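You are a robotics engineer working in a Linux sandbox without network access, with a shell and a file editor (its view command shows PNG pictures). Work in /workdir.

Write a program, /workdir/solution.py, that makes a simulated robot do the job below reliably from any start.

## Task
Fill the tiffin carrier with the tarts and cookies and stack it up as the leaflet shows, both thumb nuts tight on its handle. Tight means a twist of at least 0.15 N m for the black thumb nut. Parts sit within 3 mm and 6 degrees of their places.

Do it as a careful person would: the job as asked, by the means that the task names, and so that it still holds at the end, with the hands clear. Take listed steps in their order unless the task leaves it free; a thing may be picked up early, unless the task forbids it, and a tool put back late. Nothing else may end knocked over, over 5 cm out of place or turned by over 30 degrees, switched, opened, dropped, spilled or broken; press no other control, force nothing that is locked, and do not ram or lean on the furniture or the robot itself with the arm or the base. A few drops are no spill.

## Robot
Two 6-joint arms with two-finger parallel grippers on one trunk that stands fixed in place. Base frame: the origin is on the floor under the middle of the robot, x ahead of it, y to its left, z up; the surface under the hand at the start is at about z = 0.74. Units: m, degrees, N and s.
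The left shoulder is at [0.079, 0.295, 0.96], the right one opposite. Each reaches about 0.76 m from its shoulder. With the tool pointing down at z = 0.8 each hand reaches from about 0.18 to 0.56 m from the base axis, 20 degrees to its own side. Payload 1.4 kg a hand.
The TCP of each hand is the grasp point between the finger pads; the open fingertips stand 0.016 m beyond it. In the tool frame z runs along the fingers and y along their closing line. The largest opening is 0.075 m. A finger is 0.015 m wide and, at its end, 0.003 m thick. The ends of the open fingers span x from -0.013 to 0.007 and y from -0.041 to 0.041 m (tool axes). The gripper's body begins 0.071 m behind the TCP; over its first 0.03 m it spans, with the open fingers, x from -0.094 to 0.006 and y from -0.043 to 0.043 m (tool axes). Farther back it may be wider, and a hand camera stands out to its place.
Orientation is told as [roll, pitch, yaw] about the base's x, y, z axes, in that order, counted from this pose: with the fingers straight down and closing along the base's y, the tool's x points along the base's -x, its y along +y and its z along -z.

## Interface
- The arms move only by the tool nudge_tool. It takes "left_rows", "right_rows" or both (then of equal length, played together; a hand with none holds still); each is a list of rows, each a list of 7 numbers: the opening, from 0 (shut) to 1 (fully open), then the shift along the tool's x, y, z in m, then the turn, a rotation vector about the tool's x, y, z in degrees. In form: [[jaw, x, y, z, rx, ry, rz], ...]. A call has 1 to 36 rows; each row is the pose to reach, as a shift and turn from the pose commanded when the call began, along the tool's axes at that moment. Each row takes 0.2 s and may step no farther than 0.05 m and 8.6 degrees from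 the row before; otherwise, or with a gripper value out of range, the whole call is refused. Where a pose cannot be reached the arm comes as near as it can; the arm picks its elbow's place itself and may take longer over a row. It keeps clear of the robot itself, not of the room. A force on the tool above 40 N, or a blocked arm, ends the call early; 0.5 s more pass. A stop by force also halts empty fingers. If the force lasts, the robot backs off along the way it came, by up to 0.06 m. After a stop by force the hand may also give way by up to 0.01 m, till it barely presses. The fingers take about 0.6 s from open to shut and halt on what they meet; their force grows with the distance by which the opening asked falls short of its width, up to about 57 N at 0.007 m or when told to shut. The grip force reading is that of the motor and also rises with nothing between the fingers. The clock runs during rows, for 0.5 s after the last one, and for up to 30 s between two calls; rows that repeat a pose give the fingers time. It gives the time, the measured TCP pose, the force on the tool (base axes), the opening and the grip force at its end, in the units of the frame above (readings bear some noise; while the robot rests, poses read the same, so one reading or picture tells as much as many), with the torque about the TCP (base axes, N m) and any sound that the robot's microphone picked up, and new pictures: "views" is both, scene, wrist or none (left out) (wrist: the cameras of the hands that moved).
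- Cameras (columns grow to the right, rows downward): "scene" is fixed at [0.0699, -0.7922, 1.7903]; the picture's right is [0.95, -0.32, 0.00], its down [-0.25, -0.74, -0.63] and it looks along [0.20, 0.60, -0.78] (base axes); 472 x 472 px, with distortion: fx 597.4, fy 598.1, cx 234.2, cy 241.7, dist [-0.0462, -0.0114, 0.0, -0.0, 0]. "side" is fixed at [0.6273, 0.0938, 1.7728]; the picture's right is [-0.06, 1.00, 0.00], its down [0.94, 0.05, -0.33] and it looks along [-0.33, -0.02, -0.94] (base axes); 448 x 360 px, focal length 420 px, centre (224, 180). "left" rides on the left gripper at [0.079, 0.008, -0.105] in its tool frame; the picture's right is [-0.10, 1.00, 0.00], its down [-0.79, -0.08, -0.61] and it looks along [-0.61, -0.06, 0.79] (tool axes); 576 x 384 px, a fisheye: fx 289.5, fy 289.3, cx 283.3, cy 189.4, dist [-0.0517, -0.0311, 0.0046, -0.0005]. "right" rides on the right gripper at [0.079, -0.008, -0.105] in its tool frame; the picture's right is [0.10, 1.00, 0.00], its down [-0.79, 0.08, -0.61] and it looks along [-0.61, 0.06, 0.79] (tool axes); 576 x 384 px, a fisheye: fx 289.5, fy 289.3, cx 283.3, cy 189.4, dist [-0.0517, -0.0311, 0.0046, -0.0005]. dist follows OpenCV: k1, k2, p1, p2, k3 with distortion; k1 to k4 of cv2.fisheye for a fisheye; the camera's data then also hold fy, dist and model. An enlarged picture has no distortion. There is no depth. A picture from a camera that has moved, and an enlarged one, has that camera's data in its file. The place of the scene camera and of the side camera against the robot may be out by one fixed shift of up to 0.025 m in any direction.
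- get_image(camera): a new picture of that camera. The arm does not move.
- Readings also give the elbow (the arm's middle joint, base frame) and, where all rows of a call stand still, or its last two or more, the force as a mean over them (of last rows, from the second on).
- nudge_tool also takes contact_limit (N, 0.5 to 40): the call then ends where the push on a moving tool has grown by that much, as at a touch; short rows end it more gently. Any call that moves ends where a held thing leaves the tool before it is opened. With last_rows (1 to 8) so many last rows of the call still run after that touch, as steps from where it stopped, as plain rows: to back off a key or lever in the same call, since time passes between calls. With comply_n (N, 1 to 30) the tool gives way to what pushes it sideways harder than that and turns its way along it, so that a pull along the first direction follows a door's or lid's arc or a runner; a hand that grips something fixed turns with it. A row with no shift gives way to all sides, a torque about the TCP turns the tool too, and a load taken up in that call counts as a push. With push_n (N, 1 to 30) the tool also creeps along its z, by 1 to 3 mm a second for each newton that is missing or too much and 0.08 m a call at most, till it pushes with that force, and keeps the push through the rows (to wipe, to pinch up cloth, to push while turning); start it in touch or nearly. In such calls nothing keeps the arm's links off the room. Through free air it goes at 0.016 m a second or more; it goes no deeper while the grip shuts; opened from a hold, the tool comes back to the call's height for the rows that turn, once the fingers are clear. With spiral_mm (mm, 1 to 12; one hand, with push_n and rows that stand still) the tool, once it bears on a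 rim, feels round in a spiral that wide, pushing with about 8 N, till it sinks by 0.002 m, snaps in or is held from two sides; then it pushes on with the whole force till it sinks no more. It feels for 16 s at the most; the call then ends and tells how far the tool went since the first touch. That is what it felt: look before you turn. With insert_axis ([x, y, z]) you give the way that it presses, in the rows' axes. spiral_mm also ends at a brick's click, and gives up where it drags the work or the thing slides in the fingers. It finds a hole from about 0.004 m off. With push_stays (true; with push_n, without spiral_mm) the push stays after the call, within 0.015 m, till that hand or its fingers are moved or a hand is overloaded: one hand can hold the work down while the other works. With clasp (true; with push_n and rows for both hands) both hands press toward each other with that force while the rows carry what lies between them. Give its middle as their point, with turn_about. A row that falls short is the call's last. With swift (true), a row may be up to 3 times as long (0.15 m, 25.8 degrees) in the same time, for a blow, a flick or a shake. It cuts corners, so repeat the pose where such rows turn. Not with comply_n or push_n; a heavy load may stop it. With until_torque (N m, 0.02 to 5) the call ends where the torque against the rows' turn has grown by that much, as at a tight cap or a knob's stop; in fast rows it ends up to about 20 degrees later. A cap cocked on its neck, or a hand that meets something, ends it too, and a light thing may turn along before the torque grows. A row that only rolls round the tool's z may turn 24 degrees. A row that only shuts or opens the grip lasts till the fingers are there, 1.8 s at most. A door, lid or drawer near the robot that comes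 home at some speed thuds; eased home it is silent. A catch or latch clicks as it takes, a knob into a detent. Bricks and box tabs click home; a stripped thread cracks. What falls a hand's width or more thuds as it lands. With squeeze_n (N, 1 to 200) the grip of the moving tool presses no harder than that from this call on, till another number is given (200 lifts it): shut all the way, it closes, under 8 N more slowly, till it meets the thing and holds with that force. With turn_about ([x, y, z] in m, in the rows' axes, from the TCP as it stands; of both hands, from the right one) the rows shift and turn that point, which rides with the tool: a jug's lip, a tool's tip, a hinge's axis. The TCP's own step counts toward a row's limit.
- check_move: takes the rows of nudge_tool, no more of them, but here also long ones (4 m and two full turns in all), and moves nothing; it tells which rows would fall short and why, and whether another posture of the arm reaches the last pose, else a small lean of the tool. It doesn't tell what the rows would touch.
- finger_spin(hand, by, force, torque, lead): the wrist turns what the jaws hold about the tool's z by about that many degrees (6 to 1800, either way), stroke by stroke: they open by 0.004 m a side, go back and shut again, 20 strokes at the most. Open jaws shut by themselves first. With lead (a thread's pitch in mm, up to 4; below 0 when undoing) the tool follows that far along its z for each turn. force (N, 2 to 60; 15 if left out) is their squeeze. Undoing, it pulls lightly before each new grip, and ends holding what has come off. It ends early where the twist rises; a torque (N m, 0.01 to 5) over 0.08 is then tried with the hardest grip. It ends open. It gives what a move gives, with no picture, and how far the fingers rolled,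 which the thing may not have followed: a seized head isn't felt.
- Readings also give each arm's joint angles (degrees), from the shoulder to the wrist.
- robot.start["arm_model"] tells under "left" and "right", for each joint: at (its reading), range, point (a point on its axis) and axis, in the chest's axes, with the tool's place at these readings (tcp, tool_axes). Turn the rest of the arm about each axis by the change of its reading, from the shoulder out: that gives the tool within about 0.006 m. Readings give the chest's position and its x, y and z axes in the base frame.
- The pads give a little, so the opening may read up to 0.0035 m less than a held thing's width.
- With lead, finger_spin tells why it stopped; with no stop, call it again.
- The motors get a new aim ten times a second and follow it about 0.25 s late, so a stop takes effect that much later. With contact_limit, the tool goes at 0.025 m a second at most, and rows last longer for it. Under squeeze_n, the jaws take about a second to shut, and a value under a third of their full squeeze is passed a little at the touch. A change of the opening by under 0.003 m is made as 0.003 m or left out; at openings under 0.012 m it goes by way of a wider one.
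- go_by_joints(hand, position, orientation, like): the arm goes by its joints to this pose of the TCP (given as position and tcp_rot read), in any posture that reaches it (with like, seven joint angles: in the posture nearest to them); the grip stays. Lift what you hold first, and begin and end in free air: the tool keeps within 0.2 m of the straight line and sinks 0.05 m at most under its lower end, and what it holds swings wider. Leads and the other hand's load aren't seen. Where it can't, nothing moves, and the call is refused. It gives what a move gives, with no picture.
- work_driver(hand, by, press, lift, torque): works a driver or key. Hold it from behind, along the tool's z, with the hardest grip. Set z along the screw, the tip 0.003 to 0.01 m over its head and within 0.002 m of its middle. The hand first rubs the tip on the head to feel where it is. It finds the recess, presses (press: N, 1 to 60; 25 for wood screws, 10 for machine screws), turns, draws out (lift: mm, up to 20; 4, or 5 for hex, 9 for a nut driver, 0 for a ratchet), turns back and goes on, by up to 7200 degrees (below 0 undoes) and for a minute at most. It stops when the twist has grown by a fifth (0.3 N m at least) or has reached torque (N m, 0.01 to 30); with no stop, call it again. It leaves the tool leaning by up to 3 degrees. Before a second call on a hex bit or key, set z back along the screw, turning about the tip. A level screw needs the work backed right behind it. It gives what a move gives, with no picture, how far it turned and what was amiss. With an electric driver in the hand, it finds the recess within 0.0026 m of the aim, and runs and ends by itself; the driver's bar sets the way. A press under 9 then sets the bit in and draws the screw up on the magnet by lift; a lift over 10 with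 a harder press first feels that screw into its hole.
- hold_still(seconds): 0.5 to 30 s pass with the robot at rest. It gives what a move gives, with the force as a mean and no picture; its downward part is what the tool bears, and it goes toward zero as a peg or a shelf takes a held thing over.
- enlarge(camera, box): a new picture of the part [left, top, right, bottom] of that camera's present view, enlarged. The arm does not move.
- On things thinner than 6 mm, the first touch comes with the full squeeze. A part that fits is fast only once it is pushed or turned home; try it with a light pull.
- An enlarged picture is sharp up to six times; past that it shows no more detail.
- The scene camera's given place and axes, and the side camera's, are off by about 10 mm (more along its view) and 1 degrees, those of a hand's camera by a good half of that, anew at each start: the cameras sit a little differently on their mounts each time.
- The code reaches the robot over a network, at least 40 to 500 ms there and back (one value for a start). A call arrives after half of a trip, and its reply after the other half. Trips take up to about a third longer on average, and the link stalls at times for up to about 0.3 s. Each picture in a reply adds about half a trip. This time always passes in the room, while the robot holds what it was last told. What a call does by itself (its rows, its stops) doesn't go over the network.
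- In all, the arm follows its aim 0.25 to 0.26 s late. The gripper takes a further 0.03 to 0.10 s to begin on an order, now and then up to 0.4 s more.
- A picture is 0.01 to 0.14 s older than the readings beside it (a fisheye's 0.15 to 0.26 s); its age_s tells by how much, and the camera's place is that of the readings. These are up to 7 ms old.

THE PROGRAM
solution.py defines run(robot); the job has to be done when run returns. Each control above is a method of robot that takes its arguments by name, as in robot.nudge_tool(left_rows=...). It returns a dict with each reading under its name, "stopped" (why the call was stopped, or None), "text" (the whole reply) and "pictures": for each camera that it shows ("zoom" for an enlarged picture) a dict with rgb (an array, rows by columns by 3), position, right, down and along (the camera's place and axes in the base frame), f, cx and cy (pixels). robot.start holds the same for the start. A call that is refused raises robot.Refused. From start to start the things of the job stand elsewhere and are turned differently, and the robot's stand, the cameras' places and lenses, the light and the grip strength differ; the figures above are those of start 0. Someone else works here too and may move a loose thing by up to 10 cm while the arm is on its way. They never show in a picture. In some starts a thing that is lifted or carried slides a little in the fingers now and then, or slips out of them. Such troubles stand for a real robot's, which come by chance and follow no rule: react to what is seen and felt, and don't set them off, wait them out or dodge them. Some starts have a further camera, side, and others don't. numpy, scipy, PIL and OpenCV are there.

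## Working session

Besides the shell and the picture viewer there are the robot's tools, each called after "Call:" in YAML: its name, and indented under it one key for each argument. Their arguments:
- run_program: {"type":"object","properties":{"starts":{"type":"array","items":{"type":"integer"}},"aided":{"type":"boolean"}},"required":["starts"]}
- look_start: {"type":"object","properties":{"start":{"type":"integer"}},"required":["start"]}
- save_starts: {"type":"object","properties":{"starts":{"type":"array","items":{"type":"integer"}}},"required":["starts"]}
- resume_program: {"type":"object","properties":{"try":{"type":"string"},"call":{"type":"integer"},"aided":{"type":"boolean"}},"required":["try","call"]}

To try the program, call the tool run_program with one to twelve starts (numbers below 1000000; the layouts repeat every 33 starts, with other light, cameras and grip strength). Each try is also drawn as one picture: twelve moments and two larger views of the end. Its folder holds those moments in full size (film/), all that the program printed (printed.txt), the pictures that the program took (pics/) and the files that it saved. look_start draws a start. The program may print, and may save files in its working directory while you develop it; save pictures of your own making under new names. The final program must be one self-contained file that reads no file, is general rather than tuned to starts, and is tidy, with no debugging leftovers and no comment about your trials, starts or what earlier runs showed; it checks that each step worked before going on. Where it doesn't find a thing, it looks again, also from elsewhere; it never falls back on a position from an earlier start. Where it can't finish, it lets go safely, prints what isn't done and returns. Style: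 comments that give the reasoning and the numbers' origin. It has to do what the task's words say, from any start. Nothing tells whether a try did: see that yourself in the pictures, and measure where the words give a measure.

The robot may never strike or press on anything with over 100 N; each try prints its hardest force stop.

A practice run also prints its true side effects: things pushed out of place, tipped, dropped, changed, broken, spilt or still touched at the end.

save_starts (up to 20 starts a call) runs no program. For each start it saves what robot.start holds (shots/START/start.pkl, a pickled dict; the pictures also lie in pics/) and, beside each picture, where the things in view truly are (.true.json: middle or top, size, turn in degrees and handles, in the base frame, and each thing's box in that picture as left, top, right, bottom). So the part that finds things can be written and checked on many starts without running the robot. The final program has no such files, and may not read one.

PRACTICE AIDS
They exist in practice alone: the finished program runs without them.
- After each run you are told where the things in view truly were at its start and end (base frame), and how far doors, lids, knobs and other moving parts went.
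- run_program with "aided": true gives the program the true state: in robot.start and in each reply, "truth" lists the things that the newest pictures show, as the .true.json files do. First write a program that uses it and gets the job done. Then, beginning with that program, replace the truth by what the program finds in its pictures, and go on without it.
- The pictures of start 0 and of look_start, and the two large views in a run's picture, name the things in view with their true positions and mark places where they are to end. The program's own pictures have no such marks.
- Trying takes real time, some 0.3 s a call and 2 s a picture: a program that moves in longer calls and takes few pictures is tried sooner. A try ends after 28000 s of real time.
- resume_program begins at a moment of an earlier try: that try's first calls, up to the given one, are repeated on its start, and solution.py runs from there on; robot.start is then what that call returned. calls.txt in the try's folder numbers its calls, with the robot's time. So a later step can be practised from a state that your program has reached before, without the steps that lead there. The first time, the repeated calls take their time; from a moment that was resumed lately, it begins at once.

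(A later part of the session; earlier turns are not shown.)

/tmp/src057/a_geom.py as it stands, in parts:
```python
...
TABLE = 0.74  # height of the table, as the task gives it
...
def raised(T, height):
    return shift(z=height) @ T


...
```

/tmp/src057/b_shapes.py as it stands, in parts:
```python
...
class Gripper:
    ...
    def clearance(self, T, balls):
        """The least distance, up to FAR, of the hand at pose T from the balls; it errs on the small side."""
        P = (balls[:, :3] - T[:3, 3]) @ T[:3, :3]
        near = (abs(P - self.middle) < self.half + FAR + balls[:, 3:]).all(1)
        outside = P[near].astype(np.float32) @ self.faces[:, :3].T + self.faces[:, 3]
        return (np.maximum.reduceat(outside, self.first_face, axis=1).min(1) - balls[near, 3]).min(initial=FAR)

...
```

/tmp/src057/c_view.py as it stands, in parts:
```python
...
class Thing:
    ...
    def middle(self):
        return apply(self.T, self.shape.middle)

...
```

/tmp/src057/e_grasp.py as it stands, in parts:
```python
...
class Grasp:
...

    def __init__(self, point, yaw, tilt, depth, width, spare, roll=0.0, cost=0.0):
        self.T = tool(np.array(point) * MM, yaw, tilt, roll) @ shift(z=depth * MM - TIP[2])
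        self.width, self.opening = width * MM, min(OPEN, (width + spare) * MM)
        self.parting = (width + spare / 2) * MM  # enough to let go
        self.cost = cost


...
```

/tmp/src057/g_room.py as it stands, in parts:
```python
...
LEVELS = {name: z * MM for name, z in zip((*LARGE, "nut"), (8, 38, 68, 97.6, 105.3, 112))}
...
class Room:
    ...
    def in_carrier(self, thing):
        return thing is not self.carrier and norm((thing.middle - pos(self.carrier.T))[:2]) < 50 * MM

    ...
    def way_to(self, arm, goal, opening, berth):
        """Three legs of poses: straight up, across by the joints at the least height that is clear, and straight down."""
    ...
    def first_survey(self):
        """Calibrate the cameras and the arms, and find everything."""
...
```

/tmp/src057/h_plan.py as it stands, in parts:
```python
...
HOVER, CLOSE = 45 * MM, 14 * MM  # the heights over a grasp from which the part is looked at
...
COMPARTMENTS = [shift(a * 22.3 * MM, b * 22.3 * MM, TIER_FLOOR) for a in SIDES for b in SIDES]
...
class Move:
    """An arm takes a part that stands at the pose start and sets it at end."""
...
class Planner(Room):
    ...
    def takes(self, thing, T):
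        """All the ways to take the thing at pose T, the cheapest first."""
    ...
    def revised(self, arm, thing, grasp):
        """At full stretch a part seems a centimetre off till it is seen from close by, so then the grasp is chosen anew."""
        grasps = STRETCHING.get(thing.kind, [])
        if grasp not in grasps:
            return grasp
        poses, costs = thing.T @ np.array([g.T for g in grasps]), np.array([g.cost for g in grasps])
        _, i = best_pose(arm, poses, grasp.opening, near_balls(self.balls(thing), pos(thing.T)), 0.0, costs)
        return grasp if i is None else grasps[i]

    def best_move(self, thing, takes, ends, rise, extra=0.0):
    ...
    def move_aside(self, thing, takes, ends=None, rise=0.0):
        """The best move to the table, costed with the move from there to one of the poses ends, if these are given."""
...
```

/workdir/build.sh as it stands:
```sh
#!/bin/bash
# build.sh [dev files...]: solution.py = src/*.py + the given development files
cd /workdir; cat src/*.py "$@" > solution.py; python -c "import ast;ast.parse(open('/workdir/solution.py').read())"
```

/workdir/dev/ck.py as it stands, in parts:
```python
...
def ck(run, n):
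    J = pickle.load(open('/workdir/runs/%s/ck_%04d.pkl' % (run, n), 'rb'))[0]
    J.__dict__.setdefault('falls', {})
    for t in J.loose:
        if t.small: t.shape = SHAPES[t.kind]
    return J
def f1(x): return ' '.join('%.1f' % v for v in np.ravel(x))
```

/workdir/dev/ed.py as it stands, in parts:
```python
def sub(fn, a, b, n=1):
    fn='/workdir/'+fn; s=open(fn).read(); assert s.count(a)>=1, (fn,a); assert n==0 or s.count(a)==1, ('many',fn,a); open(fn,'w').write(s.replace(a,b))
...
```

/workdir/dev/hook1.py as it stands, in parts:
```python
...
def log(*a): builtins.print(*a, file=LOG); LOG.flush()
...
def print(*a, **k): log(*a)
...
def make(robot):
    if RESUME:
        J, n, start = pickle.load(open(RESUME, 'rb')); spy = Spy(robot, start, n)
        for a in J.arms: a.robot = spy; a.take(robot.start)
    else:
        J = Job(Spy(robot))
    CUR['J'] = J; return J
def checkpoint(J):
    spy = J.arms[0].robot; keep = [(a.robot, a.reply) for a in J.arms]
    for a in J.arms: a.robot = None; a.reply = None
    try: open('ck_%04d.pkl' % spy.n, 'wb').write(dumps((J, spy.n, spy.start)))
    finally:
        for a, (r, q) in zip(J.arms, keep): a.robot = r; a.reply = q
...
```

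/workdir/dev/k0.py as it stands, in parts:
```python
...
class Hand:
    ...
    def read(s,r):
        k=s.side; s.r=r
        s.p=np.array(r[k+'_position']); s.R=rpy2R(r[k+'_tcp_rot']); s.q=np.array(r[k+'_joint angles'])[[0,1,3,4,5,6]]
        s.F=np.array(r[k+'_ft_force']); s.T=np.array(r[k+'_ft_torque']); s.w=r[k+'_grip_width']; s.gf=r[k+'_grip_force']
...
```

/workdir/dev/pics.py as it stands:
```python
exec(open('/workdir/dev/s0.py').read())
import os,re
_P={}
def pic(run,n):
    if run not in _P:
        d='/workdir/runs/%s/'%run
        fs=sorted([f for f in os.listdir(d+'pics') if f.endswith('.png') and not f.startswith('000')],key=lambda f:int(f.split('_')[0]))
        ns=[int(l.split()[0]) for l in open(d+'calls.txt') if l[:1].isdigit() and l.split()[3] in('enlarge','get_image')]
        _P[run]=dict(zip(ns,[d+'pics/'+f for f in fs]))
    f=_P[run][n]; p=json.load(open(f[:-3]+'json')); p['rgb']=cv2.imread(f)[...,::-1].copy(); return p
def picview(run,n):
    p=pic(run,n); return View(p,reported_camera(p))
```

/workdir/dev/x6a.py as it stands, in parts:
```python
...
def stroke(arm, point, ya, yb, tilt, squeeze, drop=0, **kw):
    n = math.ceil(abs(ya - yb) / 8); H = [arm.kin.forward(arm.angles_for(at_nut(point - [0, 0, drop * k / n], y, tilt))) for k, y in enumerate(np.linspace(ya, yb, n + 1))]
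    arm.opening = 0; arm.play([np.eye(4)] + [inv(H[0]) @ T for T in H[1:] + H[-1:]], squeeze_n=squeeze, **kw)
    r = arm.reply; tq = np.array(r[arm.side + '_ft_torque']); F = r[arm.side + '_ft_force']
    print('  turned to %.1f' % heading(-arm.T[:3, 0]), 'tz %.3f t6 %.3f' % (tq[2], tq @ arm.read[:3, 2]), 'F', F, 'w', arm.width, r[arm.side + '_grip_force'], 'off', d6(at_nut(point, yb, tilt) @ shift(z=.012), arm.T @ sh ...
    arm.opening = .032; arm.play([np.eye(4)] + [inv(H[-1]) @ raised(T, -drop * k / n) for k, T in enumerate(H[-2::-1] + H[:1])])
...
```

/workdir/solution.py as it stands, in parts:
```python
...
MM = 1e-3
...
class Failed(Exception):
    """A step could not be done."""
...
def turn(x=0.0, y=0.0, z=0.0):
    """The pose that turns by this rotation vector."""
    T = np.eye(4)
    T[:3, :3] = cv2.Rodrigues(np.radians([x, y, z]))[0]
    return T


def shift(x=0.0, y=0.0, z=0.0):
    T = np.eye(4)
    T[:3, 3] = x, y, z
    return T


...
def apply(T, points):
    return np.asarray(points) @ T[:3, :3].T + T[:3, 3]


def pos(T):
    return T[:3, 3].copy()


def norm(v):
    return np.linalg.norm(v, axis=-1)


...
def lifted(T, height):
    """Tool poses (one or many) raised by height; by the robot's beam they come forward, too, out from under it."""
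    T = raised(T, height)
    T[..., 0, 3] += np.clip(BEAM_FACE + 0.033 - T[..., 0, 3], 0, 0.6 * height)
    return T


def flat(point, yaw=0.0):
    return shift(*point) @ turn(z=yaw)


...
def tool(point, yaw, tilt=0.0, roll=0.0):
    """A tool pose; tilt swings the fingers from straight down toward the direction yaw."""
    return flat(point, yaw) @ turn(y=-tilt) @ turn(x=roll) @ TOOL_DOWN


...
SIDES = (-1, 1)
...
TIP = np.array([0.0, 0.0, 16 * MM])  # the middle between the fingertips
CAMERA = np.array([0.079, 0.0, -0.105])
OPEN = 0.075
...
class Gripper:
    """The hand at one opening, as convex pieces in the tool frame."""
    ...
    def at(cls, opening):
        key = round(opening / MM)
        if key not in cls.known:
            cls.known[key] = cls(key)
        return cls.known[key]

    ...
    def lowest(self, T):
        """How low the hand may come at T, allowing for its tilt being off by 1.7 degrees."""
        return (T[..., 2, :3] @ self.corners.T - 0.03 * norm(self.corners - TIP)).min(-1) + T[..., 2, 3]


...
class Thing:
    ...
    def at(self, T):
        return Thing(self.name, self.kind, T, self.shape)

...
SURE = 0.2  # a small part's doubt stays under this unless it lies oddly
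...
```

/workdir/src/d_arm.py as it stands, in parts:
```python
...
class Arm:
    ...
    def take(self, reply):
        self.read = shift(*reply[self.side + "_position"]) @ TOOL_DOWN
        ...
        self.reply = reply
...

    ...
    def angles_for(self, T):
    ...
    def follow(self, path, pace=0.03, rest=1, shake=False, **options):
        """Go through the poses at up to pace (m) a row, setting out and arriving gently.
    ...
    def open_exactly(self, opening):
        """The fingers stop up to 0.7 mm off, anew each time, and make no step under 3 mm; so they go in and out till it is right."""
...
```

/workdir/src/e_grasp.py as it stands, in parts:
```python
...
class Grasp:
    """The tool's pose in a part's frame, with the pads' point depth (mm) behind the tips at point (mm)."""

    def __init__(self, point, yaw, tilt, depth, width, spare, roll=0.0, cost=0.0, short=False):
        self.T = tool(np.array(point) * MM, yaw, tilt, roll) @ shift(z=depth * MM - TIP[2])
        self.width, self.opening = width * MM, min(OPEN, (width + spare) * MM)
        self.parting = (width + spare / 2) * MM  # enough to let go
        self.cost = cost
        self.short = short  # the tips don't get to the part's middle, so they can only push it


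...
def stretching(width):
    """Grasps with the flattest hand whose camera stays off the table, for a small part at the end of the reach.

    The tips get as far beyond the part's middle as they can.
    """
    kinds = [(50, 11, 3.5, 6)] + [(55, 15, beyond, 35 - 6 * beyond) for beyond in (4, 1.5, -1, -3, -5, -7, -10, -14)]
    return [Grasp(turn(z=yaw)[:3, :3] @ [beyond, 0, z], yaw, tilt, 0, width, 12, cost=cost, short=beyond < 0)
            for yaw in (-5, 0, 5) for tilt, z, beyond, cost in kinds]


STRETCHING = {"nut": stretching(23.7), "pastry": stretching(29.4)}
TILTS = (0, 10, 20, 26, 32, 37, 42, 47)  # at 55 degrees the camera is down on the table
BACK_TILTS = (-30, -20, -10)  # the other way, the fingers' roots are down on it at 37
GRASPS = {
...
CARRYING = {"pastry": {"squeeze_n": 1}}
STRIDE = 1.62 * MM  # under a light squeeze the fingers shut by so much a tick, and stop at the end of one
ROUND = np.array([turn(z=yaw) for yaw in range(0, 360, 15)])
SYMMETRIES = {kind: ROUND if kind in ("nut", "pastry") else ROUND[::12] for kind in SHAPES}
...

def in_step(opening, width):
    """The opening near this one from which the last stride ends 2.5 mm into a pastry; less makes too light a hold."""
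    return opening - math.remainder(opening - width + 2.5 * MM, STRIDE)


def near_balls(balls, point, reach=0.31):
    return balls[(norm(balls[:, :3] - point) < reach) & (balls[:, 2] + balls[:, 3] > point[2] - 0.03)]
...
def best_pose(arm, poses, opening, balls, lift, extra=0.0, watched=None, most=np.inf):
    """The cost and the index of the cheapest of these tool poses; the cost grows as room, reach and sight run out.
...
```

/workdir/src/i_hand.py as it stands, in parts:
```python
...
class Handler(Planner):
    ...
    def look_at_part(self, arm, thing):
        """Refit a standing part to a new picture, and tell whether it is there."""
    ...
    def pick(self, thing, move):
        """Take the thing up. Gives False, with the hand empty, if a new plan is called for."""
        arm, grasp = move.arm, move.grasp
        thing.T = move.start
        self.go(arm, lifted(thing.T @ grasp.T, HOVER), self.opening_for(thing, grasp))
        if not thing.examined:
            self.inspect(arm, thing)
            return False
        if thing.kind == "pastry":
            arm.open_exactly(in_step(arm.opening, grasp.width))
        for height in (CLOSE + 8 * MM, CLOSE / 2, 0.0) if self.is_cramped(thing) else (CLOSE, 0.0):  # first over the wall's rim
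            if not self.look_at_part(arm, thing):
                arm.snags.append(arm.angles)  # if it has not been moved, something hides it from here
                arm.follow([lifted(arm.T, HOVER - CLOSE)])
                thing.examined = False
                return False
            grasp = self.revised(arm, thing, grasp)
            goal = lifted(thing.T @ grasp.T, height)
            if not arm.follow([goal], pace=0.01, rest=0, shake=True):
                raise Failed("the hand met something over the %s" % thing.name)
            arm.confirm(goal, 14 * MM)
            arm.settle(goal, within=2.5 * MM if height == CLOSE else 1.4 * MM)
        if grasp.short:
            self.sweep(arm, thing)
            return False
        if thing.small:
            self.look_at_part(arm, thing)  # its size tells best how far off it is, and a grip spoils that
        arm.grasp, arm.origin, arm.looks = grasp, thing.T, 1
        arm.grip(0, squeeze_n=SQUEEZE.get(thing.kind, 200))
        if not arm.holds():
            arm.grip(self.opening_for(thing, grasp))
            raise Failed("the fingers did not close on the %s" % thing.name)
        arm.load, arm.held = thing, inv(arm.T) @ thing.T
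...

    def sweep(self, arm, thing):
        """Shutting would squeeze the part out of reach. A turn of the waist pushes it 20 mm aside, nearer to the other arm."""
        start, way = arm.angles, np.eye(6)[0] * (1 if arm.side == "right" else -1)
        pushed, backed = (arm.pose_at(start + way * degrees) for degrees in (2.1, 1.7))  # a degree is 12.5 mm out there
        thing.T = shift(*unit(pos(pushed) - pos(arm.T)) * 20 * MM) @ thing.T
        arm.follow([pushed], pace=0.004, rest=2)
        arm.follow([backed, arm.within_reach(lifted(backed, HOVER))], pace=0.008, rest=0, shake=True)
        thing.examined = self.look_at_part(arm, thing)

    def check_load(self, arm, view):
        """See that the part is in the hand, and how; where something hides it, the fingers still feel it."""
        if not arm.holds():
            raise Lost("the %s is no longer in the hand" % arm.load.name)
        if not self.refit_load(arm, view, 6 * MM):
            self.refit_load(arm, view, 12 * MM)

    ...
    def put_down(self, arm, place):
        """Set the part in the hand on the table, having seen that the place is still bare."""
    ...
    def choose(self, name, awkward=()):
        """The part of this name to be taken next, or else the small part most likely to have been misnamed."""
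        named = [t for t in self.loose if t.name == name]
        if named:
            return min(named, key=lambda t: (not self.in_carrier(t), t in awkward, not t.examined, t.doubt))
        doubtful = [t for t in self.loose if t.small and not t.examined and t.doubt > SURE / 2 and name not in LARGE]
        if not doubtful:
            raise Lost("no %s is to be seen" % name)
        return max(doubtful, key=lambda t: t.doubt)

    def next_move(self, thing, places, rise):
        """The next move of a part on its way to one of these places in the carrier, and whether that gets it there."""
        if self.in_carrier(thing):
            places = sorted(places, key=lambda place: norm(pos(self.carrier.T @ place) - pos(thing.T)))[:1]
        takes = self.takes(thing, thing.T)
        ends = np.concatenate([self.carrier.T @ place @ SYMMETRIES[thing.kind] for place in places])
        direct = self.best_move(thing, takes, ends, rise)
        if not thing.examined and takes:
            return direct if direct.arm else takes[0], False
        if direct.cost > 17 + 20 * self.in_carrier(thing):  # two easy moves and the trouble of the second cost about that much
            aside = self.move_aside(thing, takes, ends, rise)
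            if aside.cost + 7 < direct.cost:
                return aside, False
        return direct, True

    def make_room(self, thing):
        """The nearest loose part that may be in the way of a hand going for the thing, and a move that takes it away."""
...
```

```bash
cd /workdir; cp /tmp/src057/d_arm.py src/d_arm.py; cat > /tmp/e1.py <<'E'
exec(open('dev/ed.py').read())
g='src/e_grasp.py'
sub(g,"roll=0.0, cost=0.0, short=False):","roll=0.0, cost=0.0):")
sub(g,"""        self.short = short  # the tips don't get to the part's middle, so they can only push it
""",'''

class Push:
    """A way to push a small part sideways with the back of one finger, in the part's frame.

    Rolled on its side, the hand can lie flatter than for any grasp, and so reaches some 25 mm farther.
    """

    def __init__(self, side):
        self.opening = self.parting = OPEN
        tip = np.array([9, -30 * side, 9]) * MM  # past the part's middle, 9 mm clear of it, at half its height
        self.T = tool(tip, 0, 66) @ turn(z=70 * side) @ shift(0, -side * OPEN / 2, -TIP[2])
        self.stroke, self.travel = shift(y=55 * MM * side), shift(y=45 * MM * side)  # the hand's, and the part's
''')
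sub(g,'''    """Grasps with the flattest hand whose camera stays off the table, for a small part at the end of the reach.

    The tips get as far beyond the part's middle as they can.
    """
    kinds = [(50, 11, 3.5, 6)] + [(55, 15, beyond, 35 - 6 * beyond) for beyond in (4, 1.5, -1, -3, -5, -7, -10, -14)]
    return [Grasp(turn(z=yaw)[:3, :3] @ [beyond, 0, z], yaw, tilt, 0, width, 12, cost=cost, short=beyond < 0)
            for yaw in (-5, 0, 5) for tilt, z, beyond, cost in kinds]
''','''    """Grasps with the flattest hand whose camera stays off the table, for a small part at the end of the reach."""
    return [Grasp(turn(z=yaw)[:3, :3] @ [beyond, 0, z], yaw, tilt, 0, width, 12, cost=cost) for yaw in (-5, 0, 5)
            for tilt, z, beyond, cost in ((50, 11, 3.5, 6), (55, 15, 4, 11), (55, 15, 1.5, 21))]
''')
sub(g,'''STRETCHING = {"nut": stretching(23.7), "pastry": stretching(29.4)}
''','''STRETCHING = {"nut": stretching(23.7), "pastry": stretching(29.4)}
PUSHES = [Push(side) for side in SIDES]
''')
sub(g,'''STRIDE = 1.62 * MM  # under a light squeeze the fingers shut by so much a tick, and stop at the end of one
''','')
sub(g,'''def in_step(opening, width):
    """The opening near this one from which the last stride ends 2.5 mm into a pastry; less makes too light a hold."""
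    return opening - math.remainder(opening - width + 2.5 * MM, STRIDE)


''','')
h='src/h_plan.py'
sub(h,'''        """At full stretch a part seems a centimetre off till it is seen from close by, so then the grasp is chosen anew."""
''','''        """At full stretch a part seems a centimetre off till it is seen from close by; so the grasp is chosen anew, or None."""
''')
sub(h,"        return grasp if i is None else grasps[i]\n",'''        return None if i is None else grasps[i]

    def remoteness(self, T):
        return min(norm((pos(T) - arm.kin.waist)[:2]) for arm in self.arms)

    def best_push(self, thing):
        """The cheapest push that brings a small part at least a centimetre nearer to one of the arms."""
        balls, best = near_balls(self.balls(thing), pos(thing.T)), Move()
        for push, start in product(PUSHES, flat(pos(thing.T)) @ ROUND):
            end = start @ push.travel
            gain, room = self.remoteness(start) - self.remoteness(end), (norm(balls[:, :3] - pos(end)) - balls[:, 3]).min(initial=1.0)
            for arm in self.arms if gain > 0.01 and room > 0.03 else ():
                cost = sum(best_pose(arm, np.array([T @ push.T]), OPEN, balls, HOVER, watched=pos(start))[0]
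                           for T in (start, start @ push.stroke))
                best = min(best, Move(cost - gain / (4 * MM), arm, push, start, end), key=lambda move: move.cost)
        return best
''')
i='src/i_hand.py'
sub(i,'''        if thing.kind == "pastry":
            arm.open_exactly(in_step(arm.opening, grasp.width))
''','')
sub(i,'''            grasp = self.revised(arm, thing, grasp)
''','''            grasp = self.revised(arm, thing, grasp)
            if not grasp:
                return False
''')
sub(i,'''        if grasp.short:
            self.sweep(arm, thing)
''','''        if grasp in PUSHES:
            self.push(arm, thing, grasp)
''')
s=open(i).read(); a=s.index("    def sweep("); b=s.index("    def check_load(")
s=s[:a]+'''    def push(self, arm, thing, push):
        """Make the stroke from beside the part, draw back from it, and see where it has got to."""
        end = thing.T @ push.stroke @ push.T
        if not arm.follow([end], pace=0.005, rest=2):
            raise Failed("the hand met something beside the %s" % thing.name)
        thing.T = thing.T @ push.travel
        arm.follow([thing.T @ push.T, lifted(thing.T @ push.T, HOVER)], pace=0.008, rest=0, shake=True)
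        thing.examined = self.look_at_part(arm, thing)

'''+s[b:]
open(i,'w').write(s)
sub(i,'''        takes = self.takes(thing, thing.T)
        ends =''','''        takes = self.takes(thing, thing.T)
        # Beyond 0.66 m from the waists a take may need so straight an elbow that it is not to be trusted.
        if thing.small and thing.doubt < SURE and self.remoteness(thing.T) > 0.66 and all(take.cost > 30 for take in takes):
            push = self.best_push(thing)
            if push.arm:
                return push, False
        ends =''')
E
python /tmp/e1.py; ./build.sh; cat > /tmp/t4.py <<'E'
import sys,pickle,types; sys.path.insert(0,'/workdir')
from solution import *
np.set_printoptions(precision=1,suppress=True)
for p in PUSHES:
    T=p.T; print('x axis',T[:3,0],'cam',apply(T,CAMERA)*1000,'tips',[apply(T,TIP+[0,s*OPEN/2,0])*1000 for s in SIDES],'low',(Gripper.at(OPEN).lowest(T))*1000, pos(p.stroke))
E
OMP_NUM_THREADS=1 python /tmp/t4.py; grep -l "pick nut at 710.0 -36\|pick nut at 688.0 6.0" runs/05[5-7]*/log.txt; grep -n "def pick\|grasp" dev/hook1.py | head
```

```text
x axis [-0.1 -0.9 -0.3] cam [-126.9  -31.4    1.3] tips [array([ 9., 30.,  9.]), array([-19.7,  55.7, -55.4])] low -61.00664566569315 [ 0.  -0.1  0. ]
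x axis [-0.1  0.9 -0.3] cam [-126.9   31.4    1.3] tips [array([-19.7, -55.7, -55.4]), array([  9., -30.,   9.])] low -61.00664566569315 [0.  0.1 0. ]
runs/056_start215/log.txt
runs/057_start247/log.txt
73:wrap_method(Handler, 'pick', lambda s, t, m: log(' %d pick %s at %s lean %.0f %s cost %.1f %s -> %s' % (N(), t.name, f1(pos(t.T) * 1000), lean(t.T), m.arm.side, m.cost, yt(m.start @ m.grasp.T), m.end is not None and '%s lean %.0f %s' % (f1(pos(m.end) * 1000), lean(m.end), yt(m.end @ m.grasp.T)))))
75:wrap_method(Handler, 'refit_load', None, lambda s, r, a, v, *p, **k: log('      in hand', f1(d6(inv(a.grasp.T), a.held))))
```

```bash
cd /workdir; sed -i 's/shift(0, -side \* OPEN \/ 2, -TIP\[2\])/shift(0, side * OPEN \/ 2, -TIP[2])/' src/e_grasp.py; ./build.sh; OMP_NUM_THREADS=1 python /tmp/t4.py; cat dev/ck.py | head -30; ls runs/058_start258 runs/058_start225 | head -20; cat dev/hook1.py | sed -n 1,72p | cut -c1-200
```

```text
x axis [-0.1 -0.9 -0.3] cam [-98.2 -57.1  65.7] tips [array([37.7,  4.3, 73.4]), array([ 9., 30.,  9.])] low 3.377248731749674 [ 0.  -0.1  0. ]
x axis [-0.1  0.9 -0.3] cam [-98.2  57.1  65.7] tips [array([  9., -30.,   9.]), array([37.7, -4.3, 73.4])] low 3.377248731749674 [0.  0.1 0. ]
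exec(open('/workdir/dev/pics.py').read())
import types
_mod = types.ModuleType('sol'); sys.modules['sol'] = _mod
for _k, _c in list(globals().items()):
    if isinstance(_c, type): setattr(_mod, _k, _c)
def ck(run, n):
    J = pickle.load(open('/workdir/runs/%s/ck_%04d.pkl' % (run, n), 'rb'))[0]
    J.__dict__.setdefault('falls', {})
    for t in J.loose:
        if t.small: t.shape = SHAPES[t.kind]
    return J
def f1(x): return ' '.join('%.1f' % v for v in np.ravel(x))
runs/058_start225:
calls.log
calls.txt
ck_0079.pkl
film
film.png
log.txt
o_0044.jpg
o_0047.jpg
o_0053.jpg
o_0058.jpg
o_0065.jpg
o_0067.jpg
o_0071.jpg
o_0075.jpg
o_0079.jpg
pics
printed.txt
solution.py

# ---- development only: logging and checkpoints ----
import os, glob, builtins
VERBOSE = False
RESUME = None
LOG = open('log.txt', 'w')
def log(*a): builtins.print(*a, file=LOG); LOG.flush()
_print = builtins.print
def print(*a, **k): log(*a)
def f1(x): return ' '.join('%.1f' % v for v in np.ravel(x))
CUR = {}
def make(robot):
    if RESUME:
        J, n, start = pickle.load(open(RESUME, 'rb')); spy = Spy(robot, start, n)
        for a in J.arms: a.robot = spy; a.take(robot.start)
    else:
        J = Job(Spy(robot))
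    CUR['J'] = J; return J
def checkpoint(J):
    spy = J.arms[0].robot; keep = [(a.robot, a.reply) for a in J.arms]
    for a in J.arms: a.robot = None; a.reply = None
    try: open('ck_%04d.pkl' % spy.n, 'wb').write(dumps((J, spy.n, spy.start)))
    finally:
        for a, (r, q) in zip(J.arms, keep): a.robot = r; a.reply = q
import io, sys, types
_mod = types.ModuleType('sol'); sys.modules['sol'] = _mod
for _k, _c in list(globals().items()):
    if isinstance(_c, type) and _c.__module__ == Thing.__module__ and _k != 'Thing': _c.__module__ = 'sol'; setattr(_mod, _k, _c)
Thing.__module__ = 'sol'; _mod.Thing = Thing
dumps = pickle.dumps
def N(): return CUR['J'].arms[0].robot.n
_fit = fit
def fit(thing, views, spread, others=(), steps=None, blur=0.7 * MM):
    T, s = _fit(thing, views, spread, others, steps, blur); CUR['fit'] = T, s; return T, s
_refit = refit
def refit(thing, view, spread, steps, others=(), least=SEEN):
    T0 = thing.T; ok = _refit(thing, view, spread, steps, others, least); T, s = CUR['fit']
    log('   %d fit %s %.2f d %s%s' % (N(), thing.name, s, f1(d6(T0, T)), '' if ok else '  FAILED'))
    tr = CUR['J'].arms[0].robot.last.get('truth'); C = CUR['J'].carrier
    if tr and thing.kind == 'pastry':
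        tr = tr['things'] if isinstance(tr, dict) else tr
        base = [t for t in tr if 'base' in t['name']]; m = apply(T, [0, 0, .0107])
        if base: CUR['base'] = np.array(base[0]['centre']) - [0, 0, .063]
        if 'base' in CUR and norm(m[:2] - pos(C.T)[:2]) < .07:
            e = min(((m - pos(C.T)) - (np.array(t['centre']) - CUR['base']) for t in tr), key=norm); w = unit(m - view.eye)
            log('        vs truth %s along %.1f' % (f1(e * 1000), e @ w * 1000))
    view.drawn = getattr(view, 'drawn', []) + [thing.at(T)]
    overlay(view, view.drawn[-3:], '%04d' % N())
    return ok
_examine = examine
def examine(thing, view, others=()):
    t0 = time.time(); r = _examine(thing, view, others); overlay(view, [r[0]], '%04d' % N())
    d = dict(view.__dict__, arm=types.SimpleNamespace(table_tint=view.arm.table_tint), edge_maps={}, log=None, drawn=[])
    open('e_%04d_%d.pkl' % (N(), len(glob.glob('e_%04d*' % N()))), 'wb').write(dumps((thing, d, others, r)))
    log('   %d examine %s doubt %.2f -> %s lean %.0f score %.2f lead %.2f d %s (%.1fs)' % (N(), thing.name, thing.doubt, r[0].name, lean(r[0].T), r[1], r[2], f1((r[0].middle - thing.middle) * 1000), t
_examine_large = examine_large
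def examine_large(thing, view, others=()):
    r = _examine_large(thing, view, others); overlay(view, [r[0]], '%04d' % N())
    log('   %d examine %s lean %.0f score %.2f lead %.2f d %s' % (N(), thing.name, lean(r[0].T), r[1], r[2], f1(d6(thing.T, r[0].T)))); return r
def wrap_method(cls, name, before=None, after=None):
    f = getattr(cls, name)
    def g(s, *a, **k):
        if before: before(s, *a, **k)
        t0 = time.time(); r = f(s, *a, **k); CUR['dt'] = time.time() - t0
        if after: after(s, r, *a, **k)
        return r
    setattr(cls, name, g)
_follow = Arm.follow
def follow(a, path, *p, **k):
    r = _follow(a, path, *p, **k); d = d6(path[-1] @ shift(*TIP), a.T @ shift(*TIP))
    CALLS.write('      follow %s off %s\n' % ('shake' if k.get('shake') else '', f1(d))); return r
Arm.follow = follow
def yt(T): return 'yaw %.0f tilt %.0f' % (heading(np.cross(T[:3, 1], UP)), math.degrees(math.atan2(T[:3, 2] @ unit(np.cross(T[:3, 1], UP)), -T[2, 2])))
```

```bash
cd /workdir; python - <<'E'
exec(open('dev/ed.py').read())
sub('src/h_plan.py',"product(PUSHES, flat(pos(thing.T)) @ ROUND):","product(PUSHES, flat(np.maximum(pos(thing.T), [-1, -1, TABLE])) @ ROUND):")
E
cat > dev/x32.py <<'E'
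def run(robot):
    J = make(robot); J.first_survey(); checkpoint(J)
    far = max((t for t in J.loose if t.small and t.doubt < SURE), key=lambda t: J.remoteness(t.T))
    log('FAR', far.name, f1(pos(far.T) * 1000), J.remoteness(far.T), [round(m.cost) for m in J.takes(far, far.T)[:3]])
    p0 = pos(far.T)
    for k in range(6):
        try:
            move, last = J.next_move(far, [raised(T, LEVELS['pink']) for T in COMPARTMENTS], 39 * MM)
            if norm(pos(far.T) - p0) < .02 and move.grasp not in PUSHES: log('forced'); move, last = J.best_push(far), False
            if not move.arm: log('no move'); break
            got = J.pick(far, move); log('PICK', got, move.grasp in PUSHES, f1(pos(far.T) * 1000), move.arm.reply[move.arm.side + '_joint angles'])
            if got:
                if last: move = J.move_aside(far, [Move(0.0, move.arm, move.arm.grasp)])
                J.put_down(move.arm, move.end); break
        except Failed as e: log('ERR', e); break
def print(*a, **k): log(*a)
E
./build.sh; cat > /tmp/t5.py <<'E'
exec(open('/workdir/dev/ck.py').read())
import glob,time
for r in ('058_start258','058_start225'):
    J=ck(r,int(glob.glob('runs/%s/ck_*'%r)[0][-8:-4]))
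    far=max((t for t in J.loose if t.small and t.doubt<SURE),key=lambda t:J.remoteness(t.T))
    t0=time.time(); m=J.best_push(far); print(far.name,f1(pos(far.T)*1e3),m.cost,m.arm and m.arm.side,m.arm and f1(pos(m.end)*1e3),time.time()-t0, [round(k.cost) for k in J.takes(far,far.T)[:2]])
    if m.arm:
        print(f1(m.arm.angles_for(m.start@m.grasp.T)),f1(m.arm.angles_for(m.start@m.grasp.stroke@m.grasp.T)),[round(k.cost) for k in J.takes(far,m.end)[:2]], bool(J.way_to(m.arm,lifted(m.start@m.grasp.T,HOVER),OPEN,.012)))
E
OMP_NUM_THREADS=1 python /tmp/t5.py
```

```text
cashew 705.9 11.1 740.0 39.45924145542994 left 683.4 -27.8 740.0 0.04848670959472656 []
17.0 92.6 23.1 2.9 78.5 63.0 22.3 85.2 38.7 -5.6 83.3 65.2 [10, 10] True
cashew 706.1 10.8 740.0 40.25709218262642 left 683.6 -28.2 740.0 0.04283332824707031 []
17.1 92.1 24.0 2.9 79.0 63.4 22.3 85.1 38.7 -5.1 83.8 65.6 [10, 10] True
```

```bash
cd /workdir; cat > /tmp/t6.py <<'E'
exec(open('/workdir/dev/ck.py').read())
import glob,time
for r in ('058_start258','058_start225'):
    J=ck(r,int(glob.glob('runs/%s/ck_*'%r)[0][-8:-4]))
    far=max((t for t in J.loose if t.small and t.doubt<SURE),key=lambda t:J.remoteness(t.T))
    for arm in J.arms:
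        print(arm.side,f1(arm.errors[:6]),f1(arm.errors[6:]*1e3),f1(arm.kin.waist*1e3))
        P=pos(far.T); yaw0=np.degrees(np.arctan2(*(P-arm.kin.waist)[1::-1])); side=-1 if arm.side=='left' else 1
        for tilt,spin in ((66,70),(72,70),(75,75),(72,90)):
            out=[]
            for dy in (-12,-8,-4,0,4,8,12):
                T=flat(P,yaw0+dy)@tool(np.array([7,-30*side,9])*MM,0,tilt)@turn(z=spin*side)@shift(0,side*OPEN/2,-TIP[2])
                out.append('%d:%.0f/%.0f'%(dy,arm.angles_for(T)[2],arm.angles_for(lifted(T,HOVER))[2]))
            print('  ',tilt,spin,' '.join(out),'low %.1f'%((Gripper.at(OPEN).lowest(T)-TABLE)*1e3))
E
OMP_NUM_THREADS=1 python /tmp/t6.py
```

```text
left -0.0 0.1 -0.8 -3.4 -0.3 1.7 -0.7 -4.6 2.2 60.0 300.1 919.3
   66 70 -12:15/15 -8:15/28 -4:32/37 0:39/43 4:44/47 8:47/50 12:49/52 low 3.4
   72 70 -12:28/36 -8:38/43 -4:44/49 0:49/53 4:52/56 8:54/58 12:56/60 low 3.2
   75 75 -12:32/40 -8:41/47 -4:47/52 0:51/56 4:55/59 8:57/62 12:59/63 low 0.9
   72 90 -12:15/32 -8:35/42 -4:43/48 0:48/53 4:53/57 8:56/60 12:59/63 low 4.6
right -0.2 0.4 -0.3 -1.1 0.0 -1.0 -1.8 2.6 2.5 60.0 -299.9 919.3
   66 70 -12:49/52 -8:47/50 -4:44/47 0:39/43 4:33/37 8:18/28 12:14/14 low 3.4
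   72 70 -12:56/60 -8:54/58 -4:52/56 0:48/53 4:44/49 8:38/43 12:28/36 low 3.2
   75 75 -12:59/63 -8:57/61 -4:54/59 0:51/56 4:47/52 8:41/47 12:32/40 low 0.9
   72 90 -12:58/62 -8:56/60 -4:52/57 0:48/53 4:42/48 8:34/42 12:14/32 low 4.6
left 0.1 -0.2 -0.5 -3.8 -0.6 1.3 0.2 -3.4 0.5 60.0 300.0 919.1
   66 70 -12:14/14 -8:19/28 -4:33/37 0:39/42 4:44/46 8:47/49 12:49/51 low 3.4
   72 70 -12:29/36 -8:38/43 -4:44/49 0:49/53 4:52/56 8:54/58 12:56/60 low 3.2
   75 75 -12:33/40 -8:41/47 -4:47/52 0:51/56 4:55/59 8:57/61 12:59/63 low 0.9
   72 90 -12:16/32 -8:35/42 -4:43/48 0:49/53 4:53/57 8:56/60 12:59/62 low 4.6
right -0.3 0.6 -0.2 -1.3 0.2 -0.8 -1.0 3.2 2.3 60.0 -300.0 919.1
   66 70 -12:49/52 -8:47/50 -4:43/47 0:39/43 4:32/37 8:18/28 12:14/14 low 3.4
   72 70 -12:56/60 -8:54/58 -4:52/56 0:48/53 4:44/49 8:37/43 12:27/36 low 3.2
   75 75 -12:59/63 -8:57/61 -4:54/59 0:51/56 4:46/52 8:40/47 12:31/40 low 0.9
   72 90 -12:58/62 -8:56/60 -4:52/57 0:48/53 4:42/48 8:34/41 12:14/32 low 4.6
```

```bash
cd /workdir; python - <<'E'
exec(open('dev/ed.py').read())
sub('src/h_plan.py',"""        for push, start in product(PUSHES, flat(np.maximum(pos(thing.T), [-1, -1, TABLE])) @ ROUND):
            end = start @ push.travel
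""","""        for push, yaw in product(PUSHES, range(-90, 90, 5)):
            start = flat([*pos(thing.T)[:2], max(thing.T[2, 3], TABLE)], yaw)
            end = start @ push.travel
""")
sub('src/e_grasp.py',"tool(tip, 0, 66) @ turn(z=70 * side)","tool(tip, 0, 72) @ turn(z=75 * side)")
sub('src/e_grasp.py',"np.array([9, -30 * side, 9]) * MM  # past","np.array([8, -30 * side, 9]) * MM  # past")
E
./build.sh; OMP_NUM_THREADS=1 python /tmp/t5.py; OMP_NUM_THREADS=1 python /tmp/t4.py; ./build.sh dev/hook0.py dev/hook1.py dev/x32.py
```

```text
cashew 705.9 11.1 740.0 27.909455552784 left 680.1 -25.7 740.0 0.08729195594787598 []
15.3 93.0 28.1 -8.0 71.6 67.0 20.4 84.5 46.3 -18.2 76.5 68.7 [8, 9] True
cashew 706.1 10.8 740.0 31.783822236412544 left 680.3 -26.1 740.0 0.08518600463867188 []
15.3 92.6 28.8 -8.0 72.1 67.4 20.5 84.4 46.4 -17.8 77.0 69.2 [8, 8] True
x axis [-0.1 -1.  -0.2] cam [-102.2  -56.    61.4] tips [array([30.4, 10.6, 77.9]), array([ 8., 30.,  9.])] low 3.635806327246173 [ 0.  -0.1  0. ]
x axis [-0.1  1.  -0.2] cam [-102.2   56.    61.4] tips [array([  8., -30.,   9.]), array([ 30.4, -10.6,  77.9])] low 3.635806327246173 [0.  0.1 0. ]
```

```bash
cd /workdir; ./build.sh; cat > /tmp/t7.py <<'E'
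exec(open('/workdir/dev/ck.py').read())
J=ck('058_start258',int(glob.glob('runs/058_start258/ck_*')[0][-8:-4]))
far=max((t for t in J.loose if t.small and t.doubt<SURE),key=lambda t:J.remoteness(t.T))
print([(t.name,f1(t.middle[:2]*1e3)) for t in J.loose if norm(t.middle-far.middle)<.3])
balls=near_balls(J.balls(far),pos(far.T))
for arm,push in zip(J.arms,PUSHES if pos(PUSHES[0].stroke)[1]<0 else PUSHES[::-1]):
  for yaw in range(-40,45,5):
    start=flat(pos(far.T),yaw); end=start@push.travel
    c=[best_pose(arm,np.array([T@push.T]),OPEN,balls,HOVER,watched=pos(start))[0] for T in (start,start@push.stroke)]
    if np.isfinite(c[0]) or abs(yaw)>10: print(arm.side,yaw,f1(c),'gain %.0f'%((J.remoteness(start)-J.remoteness(end))*1e3),'room',f1([Gripper.at(OPEN).clearance(T@push.T,balls)*1e3 for T in (start,start@push.stroke)]),'e %.0f'%arm.angles_for(start@push.T)[2]) if (yaw<0)==(arm.side=='left') else 0
E
OMP_NUM_THREADS=1 python /tmp/t7.py
```

```text
[('nut', '641.0 86.5'), ('chocolate', '696.4 147.9'), ('chocolate', '646.3 215.1'), ('cashew', '706.0 11.1'), ('cashew', '632.2 7.7'), ('pineapple', '459.0 -57.8'), ('pineapple', '500.1 8.0'), ('nut', '774.1 -72.0')]
left -40 inf 8.6 gain 31 room 4.2 3.7 e 15
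left -35 25.0 10.3 gain 30 room 1.4 2.6 e 28
left -30 65.8 63.0 gain 27 room -1.8 -1.5 e 40
left -25 inf inf gain 25 room -3.7 -6.7 e 47
left -20 inf inf gain 22 room -5.6 -10.2 e 52
left -15 inf inf gain 19 room -5.2 -10.2 e 55
left -5 67.3 inf gain 13 room -2.5 -10.1 e 58
right 0 2.8 inf gain 17 room 10.6 -7.1 e 58
right 5 2.2 inf gain 21 room 16.9 -8.7 e 58
right 10 2.1 inf gain 24 room 20.0 -10.2 e 57
right 15 2.0 inf gain 27 room 20.0 -10.2 e 56
right 20 2.0 inf gain 31 room 20.0 -10.1 e 53
right 25 2.0 inf gain 33 room 20.0 -10.1 e 48
right 30 2.6 inf gain 36 room 20.0 -7.0 e 42
right 35 8.4 64.6 gain 38 room 20.0 -1.9 e 33
right 40 inf 10.0 gain 40 room 20.0 2.9 e 14
```

```bash
cd /workdir; python - <<'E'
exec(open('dev/ed.py').read())
sub('src/h_plan.py','''        """The cheapest push that brings a small part at least a centimetre nearer to one of the arms."""
        balls, best = near_balls(self.balls(thing), pos(thing.T)), Move()
''','''        """The cheapest push, if there is an easy one, that brings a small part over a centimetre nearer to one of the arms."""
        balls, best = near_balls(self.balls(thing), pos(thing.T)), Move(15.0)
''')
sub('src/h_plan.py','''    def remoteness(self, T):
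        return min(norm((pos(T) - arm.kin.waist)[:2]) for arm in self.arms)
''','''    def remoteness(self, T):
        return min(norm((pos(T) - arm.kin.waist)[:2]) for arm in self.arms)

    def is_remote(self, thing):
        """So far from the waists, a take may need so straight an elbow that it is not to be trusted."""
        return thing.small and self.remoteness(thing.T) > 0.68
''')
sub('src/i_hand.py','''        # Beyond 0.66 m from the waists a take may need so straight an elbow that it is not to be trusted.
        if thing.small and thing.doubt < SURE and self.remoteness(thing.T) > 0.66 and all(take.cost > 30 for take in takes):
''','''        if self.is_remote(thing) and thing.doubt < SURE and all(take.cost > 30 for take in takes):
''')
sub('src/i_hand.py',"key=lambda t: (not self.in_carrier(t), t in awkward, not t.examined, t.doubt))","key=lambda t: (not self.in_carrier(t), t in awkward, self.is_remote(t), not t.examined, t.doubt))")
E
cat > dev/x32.py <<'E'
def run(robot):
    J = make(robot); J.first_survey(); checkpoint(J)
    far = max((t for t in J.loose if t.small and t.doubt < .1 and t.middle[0] < .73), key=lambda t: J.remoteness(t.T))
    log('FAR', far.name, f1(pos(far.T) * 1000), J.remoteness(far.T), [round(m.cost) for m in J.takes(far, far.T)[:3]])
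    p0 = pos(far.T)
    for k in range(9):
        try:
            thing = far
            move, last = J.next_move(far, [raised(T, LEVELS['pink']) for T in COMPARTMENTS], 39 * MM)
            if norm(pos(far.T) - p0) < .02 and move.grasp not in PUSHES: log('forced'); move, last = J.best_push(far), False
            if not move.arm: log('no move'); (thing, move), last = J.make_room(far), False
            got = J.pick(thing, move); log('PICK', thing.name, got, move.grasp in PUSHES, f1(pos(thing.T) * 1000), move.arm.reply[move.arm.side + '_joint angles'])
            if got:
                if last: move = J.move_aside(far, [Move(0.0, move.arm, move.arm.grasp)])
                J.put_down(move.arm, move.end)
                if thing is far: break
        except Failed as e: log('ERR', e); break
def print(*a, **k): log(*a)
E
./build.sh dev/hook0.py dev/hook1.py dev/x32.py
```

```text
(no output)
```

Call:
run_program:
  starts: [258,225,215]

```text
start 258: the program ran to its end; ended at 252 s after 97 calls; force stops 0; side effects: tiffin cashew1 broken; picture: runs/059_start258/film.png
truly, at the start (base frame, m): tiffin carrier base middle [0.531, 0.14, 0.803], turned -95.0 degrees; green tiffin tier middle [0.392, 0.451, 0.755], turned -4.0 degrees; baked pineapple tart middle [0.36, -0.06, 0.759], turned 87.0 degrees; baked pineapple tart middle [0.504, 0.008, 0.759], turned 130.0 degrees; baked pineapple tart middle [0.332, 0.101, 0.751], turned 119.0 degrees; baked pineapple tart middle [0.457, -0.057, 0.759], turned 144.0 degrees; yellow tiffin tier middle [0.367, 0.299, 0.755], turned 3.0 degrees; chocolate tart middle [0.316, 0.026, 0.751], turned 42.0 degrees; chocolate tart middle [0.308, -0.166, 0.751], turned 87.0 degrees; chocolate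 tart middle [0.644, 0.215, 0.751], turned 108.0 degrees; chocolate tart middle [0.695, 0.149, 0.751], turned -119.0 degrees; pink tiffin tier middle [0.648, 0.518, 0.755], turned 180.0 degrees; cashew cookie middle [0.442, -0.222, 0.751], turned -69.0 degrees; cashew cookie middle [0.632, 0.009, 0.751], turned -81.0 degrees; cashew cookie middle [0.705, 0.014, 0.751], turned 17.0 degrees; cashew cookie middle [0.322, -0.228, 0.751], turned -124.0 degrees
truly, at the end (base frame, m): tiffin carrier base middle [0.531, 0.14, 0.803], turned -95.0 degrees; green tiffin tier middle [0.392, 0.451, 0.755], turned -4.0 degrees; baked pineapple tart middle [0.36, -0.06, 0.759], turned 87.0 degrees; baked pineapple tart middle [0.504, 0.008, 0.759], turned 130.0 degrees; baked pineapple tart middle [0.332, 0.101, 0.751], turned 119.0 degrees; baked pineapple tart middle [0.457, -0.057, 0.759], turned 144.0 degrees; yellow tiffin tier middle [0.367, 0.299, 0.755], turned 3.0 degrees; chocolate tart middle [0.316, 0.026, 0.751], turned 42.0 degrees; chocolate tart middle [0.308, -0.166, 0.751], turned 87.0 degrees; chocolate tart middle [0.644, 0.215, 0.751], turned 108.0 degrees; chocolate tart middle [0.695, 0.149, 0.751], turned -119.0 degrees; pink tiffin tier middle [0.648, 0.518, 0.755], turned 180.0 degrees; cashew cookie middle [0.442, -0.222, 0.751], turned -69.0 degrees; cashew cookie middle [0.384, 0.079, 0.751], turned -82.0 degrees; cashew cookie middle [0.696, 0.056, 0.751], turned 13.0 degrees; cashew cookie middle [0.322, -0.228, 0.751], turned -124.0 degrees

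start 225: the program ran to its end; ended at 271 s after 101 calls; force stops 0; side effects: tiffin cashew1 broken; picture: runs/059_start225/film.png
truly, at the start (base frame, m): tiffin carrier base middle [0.531, 0.139, 0.803], turned -95.0 degrees; green tiffin tier middle [0.393, 0.451, 0.755], turned -4.0 degrees; baked pineapple tart middle [0.36, -0.06, 0.759], turned 87.0 degrees; baked pineapple tart middle [0.504, 0.008, 0.759], turned 130.0 degrees; baked pineapple tart middle [0.332, 0.1, 0.751], turned 119.0 degrees; baked pineapple tart middle [0.457, -0.057, 0.759], turned 144.0 degrees; yellow tiffin tier middle [0.367, 0.298, 0.755], turned 3.0 degrees; chocolate tart middle [0.316, 0.026, 0.751], turned 42.0 degrees; chocolate tart middle [0.308, -0.166, 0.751], turned 87.0 degrees; chocolate tart middle [0.644, 0.215, 0.751], turned 108.0 degrees; chocolate tart middle [0.695, 0.149, 0.751], turned -119.0 degrees; pink tiffin tier middle [0.648, 0.518, 0.755], turned 180.0 degrees; cashew cookie middle [0.442, -0.222, 0.751], turned -69.0 degrees; cashew cookie middle [0.632, 0.009, 0.751], turned -81.0 degrees; cashew cookie middle [0.705, 0.013, 0.751], turned 17.0 degrees; cashew cookie middle [0.322, -0.229, 0.751], turned -124.0 degrees
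truly, at the end (base frame, m): tiffin carrier base middle [0.531, 0.139, 0.803], turned -95.0 degrees; green tiffin tier middle [0.393, 0.451, 0.755], turned -4.0 degrees; baked pineapple tart middle [0.36, -0.06, 0.759], turned 87.0 degrees; baked pineapple tart middle [0.504, 0.008, 0.759], turned 130.0 degrees; baked pineapple tart middle [0.332, 0.1, 0.751], turned 119.0 degrees; baked pineapple tart middle [0.457, -0.057, 0.759], turned 144.0 degrees; yellow tiffin tier middle [0.367, 0.298, 0.755], turned 3.0 degrees; chocolate tart middle [0.316, 0.026, 0.751], turned 42.0 degrees; chocolate tart middle [0.308, -0.166, 0.751], turned 87.0 degrees; chocolate tart middle [0.644, 0.215, 0.751], turned 108.0 degrees; chocolate tart middle [0.695, 0.149, 0.751], turned -119.0 degrees; pink tiffin tier middle [0.648, 0.518, 0.755], turned 180.0 degrees; cashew cookie middle [0.442, -0.222, 0.751], turned -69.0 degrees; cashew cookie middle [0.38, 0.078, 0.751], turned -79.0 degrees; cashew cookie middle [0.702, 0.045, 0.751], turned 21.0 degrees; cashew cookie middle [0.322, -0.229, 0.751], turned -124.0 degrees

start 215: the program ran to its end; ended at 186 s after 67 calls; force stops 0; side effects: none; picture: runs/059_start215/film.png
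truly, at the start (base frame, m): tiffin carrier base middle [0.537, -0.046, 0.803], turned -91.0 degrees; green tiffin tier middle [0.422, 0.25, 0.755], turned 9.0 degrees; baked pineapple tart middle [0.705, -0.087, 0.751], turned 130.0 degrees; baked pineapple tart middle [0.566, -0.358, 0.754], turned -141.0 degrees; baked pineapple tart middle [0.294, -0.367, 0.751], turned 69.0 degrees; baked pineapple tart middle [0.36, -0.086, 0.751], turned 83.0 degrees; yellow tiffin tier middle [0.403, 0.11, 0.755], turned 0.0 degrees; chocolate tart middle [0.31, -0.107, 0.751], turned -8.0 degrees; chocolate tart middle [0.471, -0.396, 0.751], turned 120.0 degrees; chocolate tart middle [0.542, -0.175, 0.759], turned 126.0 degrees; chocolate tart middle [0.42, -0.337, 0.759], turned 64.0 degrees; pink tiffin tier middle [0.737, 0.18, 0.755], turned -74.0 degrees; cashew cookie middle [0.311, -0.164, 0.751], turned 46.0 degrees; cashew cookie middle [0.479, -0.158, 0.756], turned 111.0 degrees; cashew cookie middle [0.699, -0.184, 0.751], turned 61.0 degrees; cashew cookie middle [0.368, -0.138, 0.751], turned 126.0 degrees
truly, at the end (base frame, m): tiffin carrier base middle [0.537, -0.046, 0.803], turned -91.0 degrees; green tiffin tier middle [0.422, 0.25, 0.755], turned 9.0 degrees; baked pineapple tart middle [0.345, 0.027, 0.751], turned 160.0 degrees; baked pineapple tart middle [0.566, -0.358, 0.754], turned -141.0 degrees; baked pineapple tart middle [0.294, -0.367, 0.751], turned 69.0 degrees; baked pineapple tart middle [0.36, -0.086, 0.751], turned 83.0 degrees; yellow tiffin tier middle [0.403, 0.11, 0.755], turned 0.0 degrees; chocolate tart middle [0.31, -0.107, 0.751], turned -8.0 degrees; chocolate tart middle [0.471, -0.396, 0.751], turned 120.0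 degrees; chocolate tart middle [0.542, -0.175, 0.759], turned 126.0 degrees; chocolate tart middle [0.42, -0.337, 0.759], turned 64.0 degrees; pink tiffin tier middle [0.737, 0.18, 0.755], turned -74.0 degrees; cashew cookie middle [0.311, -0.164, 0.751], turned 46.0 degrees; cashew cookie middle [0.479, -0.158, 0.756], turned 111.0 degrees; cashew cookie middle [0.699, -0.184, 0.751], turned 61.0 degrees; cashew cookie middle [0.368, -0.138, 0.751], turned 126.0 degrees
```

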